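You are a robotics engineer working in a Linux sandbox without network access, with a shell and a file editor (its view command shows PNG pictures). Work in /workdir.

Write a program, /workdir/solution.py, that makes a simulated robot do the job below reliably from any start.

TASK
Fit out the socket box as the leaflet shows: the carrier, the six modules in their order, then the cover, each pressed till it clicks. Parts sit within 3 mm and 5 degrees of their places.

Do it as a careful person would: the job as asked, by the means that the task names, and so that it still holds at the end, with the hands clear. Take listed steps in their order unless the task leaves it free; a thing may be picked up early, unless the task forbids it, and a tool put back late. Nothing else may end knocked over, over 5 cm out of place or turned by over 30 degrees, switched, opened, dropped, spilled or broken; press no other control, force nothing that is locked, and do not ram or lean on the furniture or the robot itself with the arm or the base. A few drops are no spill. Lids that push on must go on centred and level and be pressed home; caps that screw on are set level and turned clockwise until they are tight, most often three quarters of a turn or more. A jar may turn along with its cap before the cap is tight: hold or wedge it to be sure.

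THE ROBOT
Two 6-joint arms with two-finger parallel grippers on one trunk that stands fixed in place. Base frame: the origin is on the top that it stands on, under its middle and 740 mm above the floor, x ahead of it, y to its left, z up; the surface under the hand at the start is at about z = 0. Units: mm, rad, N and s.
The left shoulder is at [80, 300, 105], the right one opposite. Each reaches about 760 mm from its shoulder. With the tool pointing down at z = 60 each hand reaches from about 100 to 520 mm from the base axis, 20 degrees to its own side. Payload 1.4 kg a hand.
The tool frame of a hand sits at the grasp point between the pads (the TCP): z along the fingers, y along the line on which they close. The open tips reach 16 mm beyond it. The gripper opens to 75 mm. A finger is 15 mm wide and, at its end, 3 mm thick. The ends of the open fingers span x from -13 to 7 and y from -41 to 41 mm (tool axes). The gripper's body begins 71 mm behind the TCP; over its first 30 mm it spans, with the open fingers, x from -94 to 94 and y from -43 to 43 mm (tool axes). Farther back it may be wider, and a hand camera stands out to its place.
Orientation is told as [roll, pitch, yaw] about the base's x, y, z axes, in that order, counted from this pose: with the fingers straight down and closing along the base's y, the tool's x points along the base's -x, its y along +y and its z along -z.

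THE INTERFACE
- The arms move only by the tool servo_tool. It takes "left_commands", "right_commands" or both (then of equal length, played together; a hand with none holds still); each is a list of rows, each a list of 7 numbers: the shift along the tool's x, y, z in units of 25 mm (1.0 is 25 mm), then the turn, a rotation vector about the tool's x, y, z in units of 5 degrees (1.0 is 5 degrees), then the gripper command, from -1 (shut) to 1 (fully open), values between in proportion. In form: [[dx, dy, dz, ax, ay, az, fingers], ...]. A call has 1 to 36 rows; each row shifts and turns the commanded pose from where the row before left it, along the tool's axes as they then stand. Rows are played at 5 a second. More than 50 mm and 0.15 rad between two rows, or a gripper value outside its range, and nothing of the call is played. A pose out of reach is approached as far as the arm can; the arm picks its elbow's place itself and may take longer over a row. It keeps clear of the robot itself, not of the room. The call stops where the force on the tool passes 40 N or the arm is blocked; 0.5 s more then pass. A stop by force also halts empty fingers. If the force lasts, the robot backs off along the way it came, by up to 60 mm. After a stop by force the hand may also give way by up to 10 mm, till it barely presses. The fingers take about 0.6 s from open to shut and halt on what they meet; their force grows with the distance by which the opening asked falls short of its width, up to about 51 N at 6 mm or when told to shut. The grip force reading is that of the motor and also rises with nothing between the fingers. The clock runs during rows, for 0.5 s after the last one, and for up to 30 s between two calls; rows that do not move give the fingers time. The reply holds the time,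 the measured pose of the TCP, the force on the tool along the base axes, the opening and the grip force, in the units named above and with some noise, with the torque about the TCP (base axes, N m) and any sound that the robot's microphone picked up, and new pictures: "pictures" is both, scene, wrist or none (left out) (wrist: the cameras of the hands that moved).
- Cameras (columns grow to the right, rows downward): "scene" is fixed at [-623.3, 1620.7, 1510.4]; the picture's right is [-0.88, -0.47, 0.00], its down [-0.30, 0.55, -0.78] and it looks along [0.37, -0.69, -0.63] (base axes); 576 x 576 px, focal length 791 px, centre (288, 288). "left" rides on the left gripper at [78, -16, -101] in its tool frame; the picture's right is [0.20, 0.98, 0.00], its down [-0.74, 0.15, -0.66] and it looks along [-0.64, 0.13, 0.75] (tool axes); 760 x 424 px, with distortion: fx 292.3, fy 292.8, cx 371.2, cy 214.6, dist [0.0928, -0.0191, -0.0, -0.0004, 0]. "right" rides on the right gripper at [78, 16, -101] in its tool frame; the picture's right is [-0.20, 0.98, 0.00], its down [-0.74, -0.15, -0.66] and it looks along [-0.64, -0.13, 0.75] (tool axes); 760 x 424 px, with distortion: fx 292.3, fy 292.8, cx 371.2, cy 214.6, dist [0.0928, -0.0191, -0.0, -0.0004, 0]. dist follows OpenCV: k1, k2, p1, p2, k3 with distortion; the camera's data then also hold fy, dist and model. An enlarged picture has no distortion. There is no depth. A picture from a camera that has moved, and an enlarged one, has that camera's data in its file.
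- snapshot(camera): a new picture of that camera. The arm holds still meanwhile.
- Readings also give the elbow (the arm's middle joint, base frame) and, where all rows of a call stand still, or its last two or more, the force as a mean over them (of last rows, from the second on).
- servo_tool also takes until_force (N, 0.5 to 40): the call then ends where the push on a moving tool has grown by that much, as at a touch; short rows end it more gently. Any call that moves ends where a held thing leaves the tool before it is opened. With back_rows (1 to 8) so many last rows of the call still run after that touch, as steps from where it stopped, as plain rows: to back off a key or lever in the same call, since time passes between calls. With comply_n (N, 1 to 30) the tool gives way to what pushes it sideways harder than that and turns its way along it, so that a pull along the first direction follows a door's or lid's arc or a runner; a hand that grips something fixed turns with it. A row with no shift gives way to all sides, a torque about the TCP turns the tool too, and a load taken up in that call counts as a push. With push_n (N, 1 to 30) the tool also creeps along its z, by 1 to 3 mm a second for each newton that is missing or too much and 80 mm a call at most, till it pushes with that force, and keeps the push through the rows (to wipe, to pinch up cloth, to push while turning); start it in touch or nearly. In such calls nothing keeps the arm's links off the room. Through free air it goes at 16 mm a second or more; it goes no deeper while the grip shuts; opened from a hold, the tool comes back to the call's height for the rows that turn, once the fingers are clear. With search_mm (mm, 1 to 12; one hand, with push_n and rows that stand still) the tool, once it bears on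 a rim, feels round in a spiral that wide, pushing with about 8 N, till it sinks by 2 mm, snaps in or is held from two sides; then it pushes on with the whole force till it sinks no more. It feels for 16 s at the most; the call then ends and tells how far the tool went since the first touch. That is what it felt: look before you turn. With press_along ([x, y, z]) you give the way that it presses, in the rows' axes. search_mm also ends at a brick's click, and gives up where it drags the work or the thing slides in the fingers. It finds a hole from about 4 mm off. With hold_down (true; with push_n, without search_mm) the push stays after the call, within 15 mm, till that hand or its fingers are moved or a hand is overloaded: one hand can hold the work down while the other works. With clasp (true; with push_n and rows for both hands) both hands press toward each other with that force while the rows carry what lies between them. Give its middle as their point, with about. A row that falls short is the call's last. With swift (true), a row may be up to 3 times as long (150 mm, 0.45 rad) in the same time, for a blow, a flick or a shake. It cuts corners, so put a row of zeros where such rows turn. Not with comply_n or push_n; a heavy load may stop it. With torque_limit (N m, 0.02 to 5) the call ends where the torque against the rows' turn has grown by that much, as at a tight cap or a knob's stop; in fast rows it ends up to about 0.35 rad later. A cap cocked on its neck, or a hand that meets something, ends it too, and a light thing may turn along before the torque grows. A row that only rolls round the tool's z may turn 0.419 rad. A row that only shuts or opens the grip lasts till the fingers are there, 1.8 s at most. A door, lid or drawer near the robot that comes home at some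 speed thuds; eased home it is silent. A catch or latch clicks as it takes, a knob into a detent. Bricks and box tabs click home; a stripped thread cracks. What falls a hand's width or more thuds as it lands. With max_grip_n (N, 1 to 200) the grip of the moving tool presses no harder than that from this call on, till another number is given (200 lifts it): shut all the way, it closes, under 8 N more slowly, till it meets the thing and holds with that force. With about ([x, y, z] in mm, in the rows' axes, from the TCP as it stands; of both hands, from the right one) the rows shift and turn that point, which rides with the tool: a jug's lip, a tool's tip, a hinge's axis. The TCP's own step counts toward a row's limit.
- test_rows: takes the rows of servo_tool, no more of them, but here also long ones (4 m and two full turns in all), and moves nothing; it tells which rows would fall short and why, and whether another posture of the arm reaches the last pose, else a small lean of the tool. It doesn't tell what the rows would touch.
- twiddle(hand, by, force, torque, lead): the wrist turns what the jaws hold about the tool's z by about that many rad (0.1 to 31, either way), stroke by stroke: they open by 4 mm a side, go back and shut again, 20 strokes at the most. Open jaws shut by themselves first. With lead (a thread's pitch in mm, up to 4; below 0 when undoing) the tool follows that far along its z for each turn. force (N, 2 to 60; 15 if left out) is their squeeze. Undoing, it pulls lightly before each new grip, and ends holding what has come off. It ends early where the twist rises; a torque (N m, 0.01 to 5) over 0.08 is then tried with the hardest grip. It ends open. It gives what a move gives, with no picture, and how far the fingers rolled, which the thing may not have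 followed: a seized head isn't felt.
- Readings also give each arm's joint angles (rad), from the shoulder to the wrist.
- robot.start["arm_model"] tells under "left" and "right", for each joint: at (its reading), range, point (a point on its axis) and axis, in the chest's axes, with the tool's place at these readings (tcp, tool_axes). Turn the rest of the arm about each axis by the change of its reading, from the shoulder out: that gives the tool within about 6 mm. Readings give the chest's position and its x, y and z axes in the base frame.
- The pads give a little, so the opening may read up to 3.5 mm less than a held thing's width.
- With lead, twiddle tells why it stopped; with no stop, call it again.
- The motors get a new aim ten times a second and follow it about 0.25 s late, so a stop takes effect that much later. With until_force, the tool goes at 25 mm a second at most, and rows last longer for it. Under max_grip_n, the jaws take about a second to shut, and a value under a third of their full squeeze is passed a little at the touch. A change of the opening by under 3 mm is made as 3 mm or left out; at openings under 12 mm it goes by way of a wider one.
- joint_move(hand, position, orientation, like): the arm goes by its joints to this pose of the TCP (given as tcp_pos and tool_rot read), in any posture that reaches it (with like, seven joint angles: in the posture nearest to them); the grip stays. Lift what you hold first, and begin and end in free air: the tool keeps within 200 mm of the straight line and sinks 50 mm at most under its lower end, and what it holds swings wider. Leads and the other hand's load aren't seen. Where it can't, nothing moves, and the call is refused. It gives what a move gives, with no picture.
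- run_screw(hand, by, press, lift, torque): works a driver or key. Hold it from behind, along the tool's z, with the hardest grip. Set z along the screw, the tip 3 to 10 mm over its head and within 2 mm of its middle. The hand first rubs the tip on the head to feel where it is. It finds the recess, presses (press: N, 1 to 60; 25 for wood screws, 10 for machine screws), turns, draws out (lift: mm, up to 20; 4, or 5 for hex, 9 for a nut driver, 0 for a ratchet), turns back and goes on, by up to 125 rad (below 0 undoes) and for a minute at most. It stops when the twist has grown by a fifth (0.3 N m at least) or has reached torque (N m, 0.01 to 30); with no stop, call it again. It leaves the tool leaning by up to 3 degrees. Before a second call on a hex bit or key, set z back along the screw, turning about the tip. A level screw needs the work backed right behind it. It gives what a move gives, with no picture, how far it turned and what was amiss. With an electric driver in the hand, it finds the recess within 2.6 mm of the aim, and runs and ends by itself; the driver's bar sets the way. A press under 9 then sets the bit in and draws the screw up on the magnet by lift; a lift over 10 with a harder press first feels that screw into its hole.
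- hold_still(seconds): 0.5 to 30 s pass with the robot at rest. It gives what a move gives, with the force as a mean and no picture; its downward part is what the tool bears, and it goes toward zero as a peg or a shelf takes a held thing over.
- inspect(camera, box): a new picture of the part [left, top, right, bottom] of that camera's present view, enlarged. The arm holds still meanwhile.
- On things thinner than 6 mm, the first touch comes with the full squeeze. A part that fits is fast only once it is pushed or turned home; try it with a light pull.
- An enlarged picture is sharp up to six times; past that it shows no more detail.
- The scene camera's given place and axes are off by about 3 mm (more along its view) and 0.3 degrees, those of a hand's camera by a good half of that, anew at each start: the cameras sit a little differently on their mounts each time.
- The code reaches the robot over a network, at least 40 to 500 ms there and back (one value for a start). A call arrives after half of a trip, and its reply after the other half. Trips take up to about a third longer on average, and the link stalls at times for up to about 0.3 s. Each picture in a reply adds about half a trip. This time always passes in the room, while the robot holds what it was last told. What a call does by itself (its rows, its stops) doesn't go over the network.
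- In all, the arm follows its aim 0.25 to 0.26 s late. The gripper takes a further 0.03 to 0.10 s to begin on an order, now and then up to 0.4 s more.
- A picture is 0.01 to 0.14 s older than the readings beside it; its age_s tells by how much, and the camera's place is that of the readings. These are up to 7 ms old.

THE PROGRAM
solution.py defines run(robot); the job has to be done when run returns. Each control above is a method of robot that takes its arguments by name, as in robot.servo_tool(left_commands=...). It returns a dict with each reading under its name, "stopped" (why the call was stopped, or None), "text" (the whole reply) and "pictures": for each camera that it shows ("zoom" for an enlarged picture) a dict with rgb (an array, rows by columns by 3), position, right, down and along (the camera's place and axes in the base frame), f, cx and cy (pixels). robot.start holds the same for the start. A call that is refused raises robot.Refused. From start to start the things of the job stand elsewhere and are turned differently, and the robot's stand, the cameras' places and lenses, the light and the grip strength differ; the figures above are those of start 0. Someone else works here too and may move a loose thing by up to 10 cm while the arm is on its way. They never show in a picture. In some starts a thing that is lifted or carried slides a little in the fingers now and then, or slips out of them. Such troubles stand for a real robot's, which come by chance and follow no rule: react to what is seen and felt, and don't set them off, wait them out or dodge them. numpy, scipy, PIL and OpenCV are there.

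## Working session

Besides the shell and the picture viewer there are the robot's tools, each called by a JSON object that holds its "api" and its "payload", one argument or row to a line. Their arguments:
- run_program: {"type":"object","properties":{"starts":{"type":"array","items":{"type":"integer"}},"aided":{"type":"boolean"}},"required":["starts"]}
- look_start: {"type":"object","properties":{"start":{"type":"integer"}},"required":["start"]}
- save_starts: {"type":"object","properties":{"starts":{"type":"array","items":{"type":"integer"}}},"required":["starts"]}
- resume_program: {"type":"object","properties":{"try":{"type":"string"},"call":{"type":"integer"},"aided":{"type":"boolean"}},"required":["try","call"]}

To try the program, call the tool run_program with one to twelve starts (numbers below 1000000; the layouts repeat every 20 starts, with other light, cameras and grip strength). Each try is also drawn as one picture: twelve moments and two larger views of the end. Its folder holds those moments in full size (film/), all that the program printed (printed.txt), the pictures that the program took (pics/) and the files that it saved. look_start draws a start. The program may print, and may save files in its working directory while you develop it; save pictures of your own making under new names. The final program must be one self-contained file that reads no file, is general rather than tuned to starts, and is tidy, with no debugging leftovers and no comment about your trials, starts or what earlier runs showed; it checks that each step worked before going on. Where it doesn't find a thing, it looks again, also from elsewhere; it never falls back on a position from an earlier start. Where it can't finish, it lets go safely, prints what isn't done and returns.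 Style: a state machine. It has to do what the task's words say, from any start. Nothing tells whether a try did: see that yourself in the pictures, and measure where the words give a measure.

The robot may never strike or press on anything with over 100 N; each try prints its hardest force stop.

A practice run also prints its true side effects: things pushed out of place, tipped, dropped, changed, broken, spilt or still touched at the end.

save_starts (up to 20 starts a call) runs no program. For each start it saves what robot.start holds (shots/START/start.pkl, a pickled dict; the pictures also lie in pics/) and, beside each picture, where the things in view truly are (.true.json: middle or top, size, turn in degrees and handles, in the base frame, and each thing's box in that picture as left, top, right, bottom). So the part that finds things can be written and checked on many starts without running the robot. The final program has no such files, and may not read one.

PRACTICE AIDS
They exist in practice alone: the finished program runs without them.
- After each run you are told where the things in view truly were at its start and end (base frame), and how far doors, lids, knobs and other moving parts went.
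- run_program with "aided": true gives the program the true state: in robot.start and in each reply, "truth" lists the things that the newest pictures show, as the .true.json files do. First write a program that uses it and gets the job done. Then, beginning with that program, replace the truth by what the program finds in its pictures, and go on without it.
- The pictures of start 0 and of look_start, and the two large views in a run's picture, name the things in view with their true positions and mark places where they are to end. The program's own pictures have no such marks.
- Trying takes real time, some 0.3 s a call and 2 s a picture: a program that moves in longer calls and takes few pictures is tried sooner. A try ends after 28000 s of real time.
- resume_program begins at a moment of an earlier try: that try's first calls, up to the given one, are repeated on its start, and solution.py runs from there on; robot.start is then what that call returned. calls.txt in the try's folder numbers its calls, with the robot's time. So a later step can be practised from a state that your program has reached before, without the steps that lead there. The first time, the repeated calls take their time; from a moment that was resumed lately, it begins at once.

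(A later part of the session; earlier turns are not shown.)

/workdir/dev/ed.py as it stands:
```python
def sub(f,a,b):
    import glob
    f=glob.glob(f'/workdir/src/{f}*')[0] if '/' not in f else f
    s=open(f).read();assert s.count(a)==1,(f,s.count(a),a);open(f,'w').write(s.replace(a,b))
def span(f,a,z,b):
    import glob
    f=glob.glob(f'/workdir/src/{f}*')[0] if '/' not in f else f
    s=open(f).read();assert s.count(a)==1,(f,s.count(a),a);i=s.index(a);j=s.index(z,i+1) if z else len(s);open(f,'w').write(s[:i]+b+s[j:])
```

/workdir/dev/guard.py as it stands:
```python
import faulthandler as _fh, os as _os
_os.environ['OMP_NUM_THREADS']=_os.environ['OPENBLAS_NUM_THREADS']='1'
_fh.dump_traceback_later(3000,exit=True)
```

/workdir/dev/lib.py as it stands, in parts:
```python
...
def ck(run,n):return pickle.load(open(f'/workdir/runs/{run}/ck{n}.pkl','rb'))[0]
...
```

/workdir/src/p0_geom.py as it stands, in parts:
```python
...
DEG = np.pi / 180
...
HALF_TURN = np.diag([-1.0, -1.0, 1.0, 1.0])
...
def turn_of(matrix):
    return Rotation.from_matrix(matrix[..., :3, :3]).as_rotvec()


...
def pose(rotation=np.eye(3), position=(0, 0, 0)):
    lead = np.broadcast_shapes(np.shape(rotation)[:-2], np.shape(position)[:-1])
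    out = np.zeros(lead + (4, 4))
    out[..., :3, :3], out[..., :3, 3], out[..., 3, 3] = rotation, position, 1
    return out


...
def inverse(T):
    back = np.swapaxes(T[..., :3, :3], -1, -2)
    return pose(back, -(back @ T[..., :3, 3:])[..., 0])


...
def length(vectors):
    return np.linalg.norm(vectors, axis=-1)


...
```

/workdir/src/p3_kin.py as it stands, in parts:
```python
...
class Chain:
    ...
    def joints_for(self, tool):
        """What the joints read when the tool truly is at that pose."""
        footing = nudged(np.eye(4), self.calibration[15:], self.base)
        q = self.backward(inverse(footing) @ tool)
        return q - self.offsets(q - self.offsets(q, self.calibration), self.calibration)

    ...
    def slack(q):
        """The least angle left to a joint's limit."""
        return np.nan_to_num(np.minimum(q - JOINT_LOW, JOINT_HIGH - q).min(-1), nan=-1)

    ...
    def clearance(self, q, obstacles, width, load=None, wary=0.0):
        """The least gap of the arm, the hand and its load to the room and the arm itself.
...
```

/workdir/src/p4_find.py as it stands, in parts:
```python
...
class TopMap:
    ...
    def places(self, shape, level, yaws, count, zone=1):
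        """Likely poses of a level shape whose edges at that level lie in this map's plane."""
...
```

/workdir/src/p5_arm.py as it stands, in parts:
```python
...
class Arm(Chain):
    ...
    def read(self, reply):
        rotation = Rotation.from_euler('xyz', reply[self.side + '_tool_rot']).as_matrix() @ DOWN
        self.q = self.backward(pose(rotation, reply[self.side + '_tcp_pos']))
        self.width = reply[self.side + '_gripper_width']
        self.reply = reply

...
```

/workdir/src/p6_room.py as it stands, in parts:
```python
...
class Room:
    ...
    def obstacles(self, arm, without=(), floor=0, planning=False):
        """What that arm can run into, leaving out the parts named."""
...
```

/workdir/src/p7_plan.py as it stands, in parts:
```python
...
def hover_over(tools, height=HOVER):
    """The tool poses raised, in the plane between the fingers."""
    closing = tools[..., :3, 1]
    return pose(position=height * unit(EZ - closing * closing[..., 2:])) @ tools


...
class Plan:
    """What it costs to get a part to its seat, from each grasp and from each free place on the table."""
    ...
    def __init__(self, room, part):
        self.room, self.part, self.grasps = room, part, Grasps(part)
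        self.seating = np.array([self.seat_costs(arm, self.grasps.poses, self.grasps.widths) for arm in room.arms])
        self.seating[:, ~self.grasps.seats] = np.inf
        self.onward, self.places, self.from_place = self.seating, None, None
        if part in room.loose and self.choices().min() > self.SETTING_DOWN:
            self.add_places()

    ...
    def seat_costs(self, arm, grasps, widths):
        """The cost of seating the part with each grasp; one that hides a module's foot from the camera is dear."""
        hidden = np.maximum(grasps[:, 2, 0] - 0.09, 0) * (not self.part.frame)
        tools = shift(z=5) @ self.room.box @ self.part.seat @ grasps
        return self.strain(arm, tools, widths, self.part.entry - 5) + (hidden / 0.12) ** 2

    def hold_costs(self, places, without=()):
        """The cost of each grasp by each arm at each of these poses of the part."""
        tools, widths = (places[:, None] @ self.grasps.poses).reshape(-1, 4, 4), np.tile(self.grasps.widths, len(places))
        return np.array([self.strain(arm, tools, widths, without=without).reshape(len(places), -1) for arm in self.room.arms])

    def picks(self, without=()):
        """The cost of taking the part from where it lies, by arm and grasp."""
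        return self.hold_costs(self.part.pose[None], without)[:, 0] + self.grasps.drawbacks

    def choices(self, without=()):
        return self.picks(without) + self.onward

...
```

```bash
cd /workdir && grep "CHOICE\|carry \|INTERR" runs/021_start13/log.txt | sed 's/  */ /g' | cut -c1-90 | grep -v "== carry" | head -60; echo; grep "red\|INTERR" runs/021_start17/log.txt | grep -v "hold\|box red\|lowered" | sed 's/  */ /g' | cut -c1-130
```

```text
[117 50] CHOICE carrier left cost 0.5 lean 0 tool tilt 1 seat 0.37286544004017363
[160 53] CHOICE white socket right cost 6.3 lean 0 tool tilt 1 seat inf
[174 54] carry inf 6.079580934246517
[182 54] CHOICE white socket right cost 1.0 lean 20 tool tilt 20 seat 0.24281122123411714
[220 58] CHOICE black rocker right cost 10.2 lean 60 tool tilt 26 seat inf
[233 58] carry inf 6.861236685728447
[241 60] CHOICE black rocker right cost 5.8 lean 0 tool tilt 1 seat inf
[255 60] carry inf 5.6806238290119095
[263 62] CHOICE black rocker right cost 5.8 lean 0 tool tilt 1 seat inf
[275 63] carry inf 5.680306386150912
[283 64] CHOICE black rocker right cost 5.8 lean 0 tool tilt 1 seat inf
[296 65] carry inf 5.68064314518434
[304 66] CHOICE black rocker right cost 5.8 lean 0 tool tilt 1 seat inf
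[323 67] carry inf 5.6806873248378835
[331 68] CHOICE black rocker right cost 5.8 lean 0 tool tilt 1 seat inf
[349 69] carry inf 5.680489542075319
[357 70] CHOICE black rocker right cost 5.8 lean 0 tool tilt 1 seat inf
[375 71] carry inf 5.680412658962544
[383 73] CHOICE black rocker right cost 5.8 lean 0 tool tilt 1 seat inf
[400 73] carry inf 5.682002637051068
[408 75] CHOICE black rocker right cost 5.8 lean 0 tool tilt 1 seat inf
[425 75] carry inf 5.681207218168305
[433 77] CHOICE black rocker right cost 5.8 lean 0 tool tilt 1 seat inf
[450 77] carry inf 5.683356870509729
[458 79] CHOICE black rocker right cost 5.8 lean 0 tool tilt 1 seat inf
[478 80] carry inf 5.680666605345676
[486 81] CHOICE black rocker right cost 5.8 lean 0 tool tilt 1 seat inf
[506 82] carry inf 5.683569755639251
[514 83] CHOICE black rocker right cost 5.8 lean 0 tool tilt 1 seat inf
[534 84] carry inf 5.682130422567504
[542 85] CHOICE black rocker right cost 5.8 lean 0 tool tilt 1 seat inf
[561 86] carry inf 5.679506087672349
[569 88] CHOICE black rocker right cost 5.8 lean 0 tool tilt 1 seat inf
[586 88] carry inf 5.678912086052292
[594 89] CHOICE black rocker left cost 4.5 lean 20 tool tilt 19 seat 3.577711552383602
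[644 93] INTERRUPTED the black rocker did not go in
[679 97] CHOICE yellow charger right cost 12.5 lean 70 tool tilt 16 seat inf
[694 98] carry inf 10.601828379877494
[702 100] CHOICE yellow charger right cost 5.8 lean 0 tool tilt 1 seat inf
[718 100] carry inf 5.661878386273969
[726 101] CHOICE yellow charger right cost 0.6 lean 10 tool tilt 9 seat 0.3402915577172622
[790 107] CHOICE green pilot light right cost 8.5 lean 50 tool tilt 35 seat inf
[803 107] carry inf 6.570652457271494
[811 108] CHOICE green pilot light right cost 0.9 lean 10 tool tilt 6 seat 0.2563899832328
[850 112] CHOICE blue dimmer right cost 7.2 lean 40 tool tilt 45 seat inf
[862 113] carry inf 5.942394214940711
[870 113] CHOICE blue dimmer right cost 1.1 lean 0 tool tilt 2 seat 0.7747820394837899
[920 118] CHOICE red socket right cost 0.6 lean 0 tool tilt 0 seat 0.4609027062059178
[958 122] CHOICE cover left cost 0.7 lean 0 tool tilt 2 seat 0.3951947235561304

[113 35] study red 0.55 [-1.3 0.3 1.6] tilt 18/18 yaw -0
[819 101] CHOICE red socket right cost 6.5 lean 10 tool tilt 21 seat inf
[822 101] watch red 0.62 [-0.1 1.3 1.2 -0.6 0.1 0.2] [-0.8 -0.9 2.8] tilt 18/18 yaw 0
[825 101] watch red 0.64 [ 0.5 -0.4 -0.4 0.1 -0.2 0.1] [-1.1 -0.5 2.2] tilt 18/18 yaw 0
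[840 102] watch red 0.78 [-1.9 0.6 -2.5 -0.2 -0.9 -0.7] [-0.9 1.8 2.8] tilt 1/0 yaw 0
[840 102] CHOICE red socket right cost 5.7 lean 0 tool tilt 1 seat inf
[843 102] watch red 0.76 [-0.9 -2.6 -1.2 -1.1 1.1 0.2] [-2.4 -0.4 1.5] tilt 0/0 yaw 0
[846 103] watch red 0.76 [ 0.3 -0.2 -0.6 0. 0. -0.3] [-2.2 -0.7 0.9] tilt 0/0 yaw 0
[860 103] watch red 0.78 [-0.7 1. 1. -0.5 -0.1 0. ] [-3.3 -0.2 2.5] tilt 1/0 yaw -0
[860 104] CHOICE red socket right cost 5.7 lean 0 tool tilt 1 seat inf
[863 104] watch red 0.77 [ 0.6 -0.3 -0.2 0. -0.1 -0.1] [-3. -0.7 2.3] tilt 1/0 yaw -0
[866 104] watch red 0.78 [-0.7 1.5 -0.7 0.2 0.1 0.1] [-2.8 0.9 1.5] tilt 0/0 yaw -0
[880 105] watch red 0.77 [-1.3 1.3 1.1 -0.2 -0.3 0.3] [-3.2 0.1 2.4] tilt 1/0 yaw 0
[880 105] CHOICE red socket right cost 5.7 lean 0 tool tilt 1 seat inf
[883 106] watch red 0.77 [ 0.2 0.1 0.2 -0. -0.1 -0. ] [-3. 0.2 2.5] tilt 1/0 yaw 0
[886 106] watch red 0.77 [ 0.1 0.4 -1.1 0. -0.1 -0. ] [-2.7 0.4 1.4] tilt 1/0 yaw 0
[901 106] watch red 0.76 [-0.6 0.8 0.9 -0.2 -0.4 0.1] [-3.4 -1.1 2.4] tilt 1/0 yaw 0
[901 107] CHOICE red socket right cost 5.7 lean 0 tool tilt 1 seat inf
[904 107] watch red 0.76 [ 0.9 -0.4 -0.1 -0. -0.2 -0.1] [-2.9 -1.9 2.3] tilt 1/0 yaw 0
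[907 107] watch red 0.77 [-0.8 1.6 -0.7 0.1 0. 0.2] [-2.8 -0.1 1.6] tilt 1/0 yaw 0
[924 108] watch red 0.63 [ 2.9 -0. 1. 0.4 -0. 0.4] [-0.8 1.2 1.3] tilt 1/0 yaw 0
[924 108] CHOICE red socket right cost 0.5 lean 10 tool tilt 10 seat 0.24836834595439428
[927 108] watch red 0.78 [ 0.2 0.1 -0.6 0.3 0.2 0.2] [-1.1 1.1 0.8] tilt 1/0 yaw 1
[930 109] watch red 0.79 [ 0.4 0.3 -0.1 -0.1 -0.1 -0.2] [-1.6 0.9 0.7] tilt 1/0 yaw 0
[936 109] TEXT stopped in row 7 (right hand): the held thing left the tool; the commanded pose is now the measured one stopped in 
[936 109] INTERRUPTED stopped in row 7 (right hand): the held thing left the tool; the commanded pose is now the measured one
[980 112] study red 0.66 [-0.5 0.4 2. ] tilt 85/85 yaw 88
[980 113] CHOICE red socket left cost 8.8 lean 30 tool tilt 55 seat inf
[985 114] watch red 0.54 [ 8.2 3.1 -0.5 2.9 -35.9 -0.4] [-3.6 0.9 -6.2] tilt 49/85 yaw 88
[985 115] CHOICE red socket right cost 6.6 lean 40 tool tilt 9 seat inf
[991 116] watch red 0.61 [-4.2 -1. 9.4 -3. 19.1 1. ] [-1.9 5. 3.1] tilt 68/85 yaw 90
[994 116] watch red 0.64 [-2.1 1. -3.2 -0.3 14.4 1.6] [-3.3 1.4 3.8] tilt 83/85 yaw -79
[995 117] CHOICE red socket left cost 8.4 lean 30 tool tilt 53 seat inf
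[1000 118] watch red 0.47 [ 5.3 0.5 -1.9 -3.6 -8. 88.5] [-4. 0.2 -1.6] tilt 75/85 yaw -2
[1003 118] watch red 0.80 [-2.7 -1.3 1. -1.6 2.2 -0.1] [-2.7 0.4 1.2] tilt 77/85 yaw -90
[1019 119] watch red 0.51 [ 2. -1.2 -2.6 -0.1 1.3 1. ] [-0.2 3.3 2.8] tilt 1/0 yaw -90
[1019 119] CHOICE red socket left cost 1.1 lean 20 tool tilt 21 seat 0.30222498842730183
[1022 119] watch red 0.71 [-0.4 -1.7 -2. -0.9 1.7 0.3] [0.4 1.7 0.7] tilt 1/0 yaw -89
[1025 119] watch red 0.72 [-1. -0.5 -0.1 -0.2 0.2 -0.2] [-0.2 0.8 0.6] tilt 1/0 yaw -89
[1069 125] == press red socket
[1074 125] == verify red socket
```

```bash
cd /workdir && cat > /tmp/t.py <<'EOF'
exec(open('/workdir/dev/lib.py').read())
import glob
j=ck('021_start13',255);print(j.place,j.arm.side,j.arm.grasp)
pl=j.plan;k=length(pl.places[:,:3,3]-j.place[:3,3])+100*np.minimum(length(turn_of(inverse(pl.places)@j.place)),length(turn_of(inverse(pl.places)@j.place@HALF_TURN)));k=k.argmin();print(pl.places[k],pl.from_place[k])
h=pl.hold_costs(pl.places[k][None])[:,0]+pl.grasps.drawbacks+pl.seating;i=np.unravel_index(h.argmin(),h.shape);print(i,h.min(),pl.seating[i]);print(pl.grasps.poses[i[1]])
j=ck('021_start13',263);print(j.part.pose);p=Plan(j.room,j.part);h=p.picks()+p.seating;print(h.min(),np.sort(p.seating.ravel())[:8],np.sort(p.picks().ravel())[:8])
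for a in(0,1):print([(g,round(p.picks()[a,g],1),round(p.seating[a,g],1)) for g in np.nonzero(p.seating[a]<99)[0]])
EOF
python3 /tmp/t.py; ls runs/021_start13/ck2[456]*
```

```text
[[   0.97    0.26    0.    300.  ]
 [  -0.26    0.97    0.   -200.  ]
 [   0.      0.      1.      9.  ]
 [   0.      0.      0.      1.  ]] right [[-1.   -0.    0.    2.26]
 [-0.    1.    0.    0.51]
 [-0.    0.   -1.   43.26]
 [ 0.    0.    0.    1.  ]]
[[  -0.97   -0.26    0.    300.  ]
 [   0.26   -0.97    0.   -200.  ]
 [   0.      0.      1.      9.  ]
 [   0.      0.      0.      1.  ]] 0.5804932537207704
(np.int64(1), np.int64(52)) 0.5804932537207704 0.3402007884284354
[[ 0.98 -0.   -0.17  0.93]
 [-0.   -1.    0.   -0.  ]
 [-0.17  0.   -0.98 44.67]
 [ 0.    0.    0.    1.  ]]
[[   0.97    0.26    0.02  300.06]
 [  -0.26    0.97   -0.   -199.32]
 [  -0.02    0.      1.      8.37]
 [   0.      0.      0.      1.  ]]
inf [0.24 0.3  0.34 0.73 0.8  0.9  1.01 1.14] [0.1  0.11 0.24 0.25 0.36 0.43 0.75 0.77]
[(np.int64(15), np.float64(inf), np.float64(3.6)), (np.int64(16), np.float64(inf), np.float64(1.1)), (np.int64(17), np.float64(inf), np.float64(0.7)), (np.int64(18), np.float64(inf), np.float64(1.2)), (np.int64(19), np.float64(inf), np.float64(5.2)), (np.int64(20), np.float64(inf), np.float64(12.9)), (np.int64(50), np.float64(inf), np.float64(1.9)), (np.int64(51), np.float64(inf), np.float64(1.0)), (np.int64(52), np.float64(inf), np.float64(0.8)), (np.int64(53), np.float64(inf), np.float64(0.9)), (np.int64(54), np.float64(inf), np.float64(1.8)), (np.int64(55), np.float64(inf), np.float64(7.5))]
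[(np.int64(50), np.float64(inf), np.float64(0.3)), (np.int64(51), np.float64(inf), np.float64(0.2)), (np.int64(52), np.float64(inf), np.float64(0.3))]
runs/021_start13/ck241.pkl
runs/021_start13/ck255.pkl
runs/021_start13/ck263.pkl
```

```bash
cd /workdir && cat > /tmp/e.py <<'EOF'
exec(open('/workdir/dev/ed.py').read())
sub('p7','''        self.seating = np.array([self.seat_costs(arm, self.grasps.poses, self.grasps.widths) for arm in room.arms])
''','''        self.seating = np.min([[self.seat_costs(arm, twin @ self.grasps.poses, self.grasps.widths) for arm in room.arms]
                               for twin in (np.eye(4), HALF_TURN)], axis=0)
''')
EOF
python3 /tmp/e.py; cat > /tmp/t.py <<'EOF'
exec(open('/workdir/dev/lib.py').read())
for run,n in(('021_start14',585),('021_start18',228)):
    j=ck(run,n);part=j.room.next_part;p=Plan(j.room,part);print(part.name,part.pose,p.choices().min(),p.picks().min(1),p.seating.min(1),None if p.places is None else len(p.places))
    a=j.arms[0 if part.frame else 1];tools=part.pose@p.grasps.poses;ok=tools[:,2,2]<-.3
    q=a.joints_for(tools);qh=a.joints_for(hover_over(tools));ob=j.room.obstacles(a,(part,),planning=True)
    for g in np.nonzero(ok)[0]:
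        if a.slack(q[g])>-.15:print(g,f'tilt {np.arccos(-tools[g,2,2])/DEG:.0f}',q[g],f'{a.slack(q[g]):.2f} {a.slack(qh[g]):.2f}',a.clearance(q[g][None],ob,min(75,p.grasps.widths[g]+11),wary=2.5),p.picks()[j.arms.index(a),g].round(1))
EOF
python3 /tmp/t.py | cut -c1-150 | awk 'NR<12 || /black/ || f{print} /black/{f=1}'; python3 - <<'EOF'
import cv2,glob
f=sorted(glob.glob('/workdir/runs/021_start18/film/*'));print(f[-3:])
EOF
```

```text
cover [[ -0.94  -0.34  -0.01 367.31]
 [  0.35  -0.94  -0.01 434.53]
 [ -0.01  -0.01   1.    10.37]
 [  0.     0.     0.     1.  ]] 0.4895312475927954 [0.24  inf] [0.16 0.26] None
14 tilt 10 [ 0.58  0.12  0.47  1.04  0.11 -2.16] -0.10 -0.11 [7.12] inf
15 tilt 1 [ 0.53  0.14  0.47  0.91 -0.03 -2.21] -0.15 -0.15 [7.2] inf
17 tilt 1 [ 0.6   0.08  0.53  0.9  -0.03 -2.14] -0.08 -0.08 [7.05] inf
19 tilt 1 [ 0.68  0.03  0.59  0.9  -0.03 -2.06] -0.00 -0.00 [6.9] inf
20 tilt 10 [ 0.62  0.06  0.6   0.76 -0.17 -2.13] -0.07 -0.07 [7.59] inf
21 tilt 10 [ 0.55  0.11  0.54  0.75 -0.16 -2.2 ] -0.14 -0.14 [7.74] inf
22 tilt 10 [ 0.7   0.01  0.65  0.76 -0.18 -2.05] 0.01 0.01 [7.43] inf
black rocker [[   0.28   -0.76    0.59  155.04]
 [  -0.      0.62    0.79 -306.88]
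 [  -0.96   -0.22    0.17   12.61]
 [   0.      0.      0.      1.  ]] inf [inf inf] [0.27 0.35] 622
5 tilt 42 [-0.57 -1.23  1.22  1.26  0.68 -1.44] 0.27 0.14 [-12.44] inf
6 tilt 32 [ 0.09 -1.24  1.2   1.08  0.24 -0.8 ] 0.29 0.34 [-11.55] inf
7 tilt 24 [ 0.41 -1.03  1.15  1.02 -0.01 -0.53] 0.33 0.36 [-7.92] inf
8 tilt 16 [ 0.55 -0.78  1.09  1.   -0.13 -0.38] 0.39 0.34 [-6.96] inf
9 tilt 13 [ 0.62 -0.54  1.02  1.01 -0.19 -0.28] 0.46 0.31 [-7.98] inf
10 tilt 16 [ 0.66 -0.31  0.94  1.05 -0.23 -0.2 ] 0.49 0.27 [-6.77] inf
11 tilt 24 [ 0.67 -0.09  0.86  1.1  -0.25 -0.14] 0.44 0.22 [-4.32] inf
12 tilt 32 [ 0.68  0.11  0.77  1.16 -0.27 -0.09] 0.37 0.17 [-4.66] inf
13 tilt 42 [ 0.67  0.3   0.69  1.24 -0.28 -0.04] 0.30 0.11 [-7.51] inf
14 tilt 51 [ 0.67  0.5   0.59  1.32 -0.29  0.01] 0.22 0.05 [-9.46] inf
15 tilt 61 [ 0.65  0.67  0.51  1.4  -0.29  0.05] 0.13 -0.02 [-13.99] inf
16 tilt 70 [ 0.63  0.84  0.44  1.49 -0.29  0.1 ] 0.04 -0.08 [-19.95] inf
62 tilt 16 [-0.46 -1.2   1.21  1.3   0.13  1.79] 0.24 0.09 [-16.3] inf
63 tilt 24 [-1.14 -1.06  1.25  1.32  0.41  1.08] 0.21 -0.01 [-14.81] inf
64 tilt 32 [-1.47 -0.75  1.29  1.27  0.51  0.65] 0.20 -0.02 [-13.59] inf
65 tilt 42 [-1.61 -0.4   1.3   1.15  0.55  0.41] 0.19 0.05 [-12.22] inf
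66 tilt 51 [-1.76  0.08  1.2   1.02  0.51  0.18] 0.28 0.20 [-13.76] inf
67 tilt 61 [-1.76  0.38  1.14  1.    0.54  0.08] 0.35 0.26 [-15.33] inf
68 tilt 71 [-1.74  0.64  1.06  1.01  0.57 -0.01] 0.43 0.30 [-21.24] inf
['/workdir/runs/021_start18/film/09_352s.png', '/workdir/runs/021_start18/film/10_416s.png', '/workdir/runs/021_start18/film/11_483s.png']
```

```bash
cd /workdir && ls && wc -l src/*.py && cat build.sh final.sh && cat src/p7*.py
```

```text
__pycache__
build.sh
dev
final.sh
mont.py
pics
runs
shots
solution.py
src
start0
tools_view.py
    96 src/p0_geom.py
   237 src/p1_shapes.py
   252 src/p2_vision.py
   202 src/p3_kin.py
   288 src/p4_find.py
   201 src/p5_arm.py
   108 src/p6_room.py
   137 src/p7_plan.py
   511 src/p8_job.py
    18 src/p9_run.py
  2050 total
#!/bin/bash
cd /workdir; (cat dev/guard.py src/p*.py; for f in "$@"; do cat dev/$f; done) > solution.py; python3 -m py_compile solution.py
#!/bin/bash
cd /workdir; cat src/p*.py | python3 -c "
import sys,re
s=sys.stdin.read()
s=s.replace('    def note(self, *what):\n        pass\n\n','')
sys.stdout.write(re.sub(r'(?m)^ *self\.note\(.*\n','',s))" > solution.py; python3 -m py_compile solution.py
# ---------------------------------------------------------------- choosing grasps and places

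HOVER, FINGER_ROOM = 45.0, 11.0


def hover_over(tools, height=HOVER):
    """The tool poses raised, in the plane between the fingers."""
    closing = tools[..., :3, 1]
    return pose(position=height * unit(EZ - closing * closing[..., 2:])) @ tools


class Grasps:
    """The ways to hold a part: tool poses in its axes, widths, drawbacks, and which can seat it."""

    def __init__(self, part):
        rows, half = [], part.shape.half
        if part.frame:
            tips = 8.5 if part.paint == 'dark' else 7
            for yaw, lean, along in product((0, 180), range(-30, 31, 10), (0, -25, 25, -50, 50)):
                rows.append((yaw, lean, along, tips + self.overhang(lean), 2 * half[1], (along / 25) ** 2 + (lean / 20) ** 2, 1))
        for yaw, lean in () if part.frame else product((0, 180, 90, 270), range(-170, 181, 10)):
            width = 2 * half[1 if yaw % 180 == 0 else 0]
            if abs(lean) <= 30:
                rows.append((yaw, lean, 0, CAP_FOOT + 3 + self.overhang(lean), width, (lean / 25) ** 2, yaw % 180 == 0))
            elif abs(lean) <= 120:
                rows.append((yaw, lean, 2.5 * np.sign(lean), 32, width, 0.5, 0))
            else:
                rows.append((yaw, lean, 0, 10, width - 3, 1, 0))
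        yaw, lean, aside, height, self.widths, self.drawbacks, seats = np.array(rows, float).T
        self.poses = pose(turns(2, yaw * DEG)) @ pose(turns(1, lean * DEG) @ DOWN, np.c_[aside, 0 * aside, height]) @ shift(*-PAD)
        self.seats = seats > 0

    @staticmethod
    def overhang(lean):
        """How far a fingertip reaches below the middle of its pad."""
        return 5 * np.cos(lean * DEG) + 6 * abs(np.sin(lean * DEG))


class Plan:
    """What it costs to get a part to its seat, from each grasp and from each free place on the table."""

    SETTING_DOWN, ASKEW = 5.0, 2.0

    def __init__(self, room, part):
        self.room, self.part, self.grasps = room, part, Grasps(part)
        self.seating = np.min([[self.seat_costs(arm, twin @ self.grasps.poses, self.grasps.widths) for arm in room.arms]
                               for twin in (np.eye(4), HALF_TURN)], axis=0)
        self.seating[:, ~self.grasps.seats] = np.inf
        self.onward, self.places, self.from_place = self.seating, None, None
        if part in room.loose and self.choices().min() > self.SETTING_DOWN:
            self.add_places()

    def strain(self, arm, tools, widths, hover=HOVER, without=()):
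        """How risky it is to come down to each of these tool poses; infinite where it can't be done."""
        costs = np.full(len(tools), np.inf)
        index = np.nonzero((tools[:, 2, 2] < -0.45) & (length(tools[:, :3, 3] - arm.base) < 700))[0]
        index = index[arm.slack(arm.backward(tools[index])) > -0.1]
        low, high = arm.joints_for(tools[index]), arm.joints_for(hover_over(tools[index], hover))
        slack = np.minimum(arm.slack(low), arm.slack(high))
        obstacles = self.room.obstacles(arm, (self.part, *without), planning=True)
        for width in np.unique(widths[index]):
            own = (slack > 0.03) & (widths[index] == width)
            if own.any():
                gap = np.min([arm.clearance(q[own], obstacles, min(width + FINGER_ROOM, FULL_OPEN), wary=2.5)
                              for q in (low, (low + high) / 2)], axis=0)
                costs[index[own]] = np.where(gap > 0.7, (0.1 / slack[own]) ** 2 + (3 / np.maximum(gap, 0.7)) ** 2, np.inf)
        return costs + 1 + tools[:, 2, 2]

    def seat_costs(self, arm, grasps, widths):
        """The cost of seating the part with each grasp; one that hides a module's foot from the camera is dear."""
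        hidden = np.maximum(grasps[:, 2, 0] - 0.09, 0) * (not self.part.frame)
        tools = shift(z=5) @ self.room.box @ self.part.seat @ grasps
        return self.strain(arm, tools, widths, self.part.entry - 5) + (hidden / 0.12) ** 2

    def hold_costs(self, places, without=()):
        """The cost of each grasp by each arm at each of these poses of the part."""
        tools, widths = (places[:, None] @ self.grasps.poses).reshape(-1, 4, 4), np.tile(self.grasps.widths, len(places))
        return np.array([self.strain(arm, tools, widths, without=without).reshape(len(places), -1) for arm in self.room.arms])

    def picks(self, without=()):
        """The cost of taking the part from where it lies, by arm and grasp."""
        return self.hold_costs(self.part.pose[None], without)[:, 0] + self.grasps.drawbacks

    def choices(self, without=()):
        return self.picks(without) + self.onward

    def free_places(self):
        """Poses in which the part could rest on a flat top, clear of other things."""
        part, shape, places = self.part, self.part.shape, []
        standing = Obstacles(self.room.standing_blocks((part,)), -1000)
        spots, chosen = np.array(list(product(range(140, 520, 10), range(-560, 680, 10), [20.0]))), []
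        spots = spots[np.ptp(self.room.level(spots[:, None] + CORNERS * 18), axis=1) == 0]
        room = np.minimum(standing.gaps(spots[:, None])[:, 0], 80)
        while room.max() > 40:
            chosen.append(spots[room.argmax()] * (1, 1, 0))
            room[length(spots[:, :2] - chosen[-1][:2]) < 48] = 0
        spots = np.reshape(chosen, (-1, 3))
        rests = [(np.eye(3), np.pi)] + ([] if part.frame or part.socket else [(turns(1, 85 * DEG), 2 * np.pi)])
        for rotation in np.vstack([turns(2, np.arange(12) * span / 12) @ rest for rest, span in rests]):
            corners = (shape.corners - shape.centre) @ rotation.T
            levels = self.room.level(spots[:, None] + corners * (1 if part.frame else 0.7))
            flat = np.ptp(levels, axis=1) == 0
            placed = pose(rotation, spots[flat] + (levels[flat, :1] - corners[:, 2].min()) * EZ - rotation @ shape.centre)
            places.append(placed[standing.gaps(carry(placed, part.balls()[:, :3])).min(1) > 28])
        return np.vstack(places)

    def add_places(self):
        """Also weighs the ways that set the part down once or twice."""
        self.places = self.free_places()
        if not len(self.places):
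            return
        holds = self.hold_costs(self.places)
        puts = holds
        if not self.part.frame:
            by_lean = holds.reshape(*holds.shape[:2], 4, -1)
            askew = np.minimum(np.roll(by_lean, 1, -1), np.roll(by_lean, -1, -1)).reshape(holds.shape)
            puts = np.minimum(holds, askew + self.ASKEW)
        for _ in range(2):
            self.from_place = (holds + self.grasps.drawbacks + self.onward[:, None]).min((0, 2))
            self.onward = np.minimum(self.seating, (puts + self.from_place[:, None]).min(1) + self.SETTING_DOWN)

    def best_place(self, arm):
        """Where to set down what that arm holds: the cost, and the part's pose when it is let go."""
        if self.places is None:
            self.add_places()
        tilts = (0,) if self.part.frame else (0, 5, -5, 10, -10)
        options = []
        for tilt, twin in product(tilts if len(self.places) else (), (np.eye(4), HALF_TURN)):
            turned = self.places @ twin
            axis = arm.grasp[:3, 1]
            poses = shift(z=abs(tilt) * 0.15) @ turned @ nudged(np.eye(4), np.r_[0, 0, 0, axis * tilt * DEG], self.part.shape.centre)
            costs = self.strain(arm, poses @ arm.grasp, np.full(len(poses), arm.width)) + self.ASKEW * (tilt / 10) ** 2
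            costs += np.minimum(self.from_place, 1000)
            options.append((costs.min() + self.SETTING_DOWN, poses[costs.argmin()]))
        return min(options, key=lambda option: option[0], default=(np.inf, None))
```

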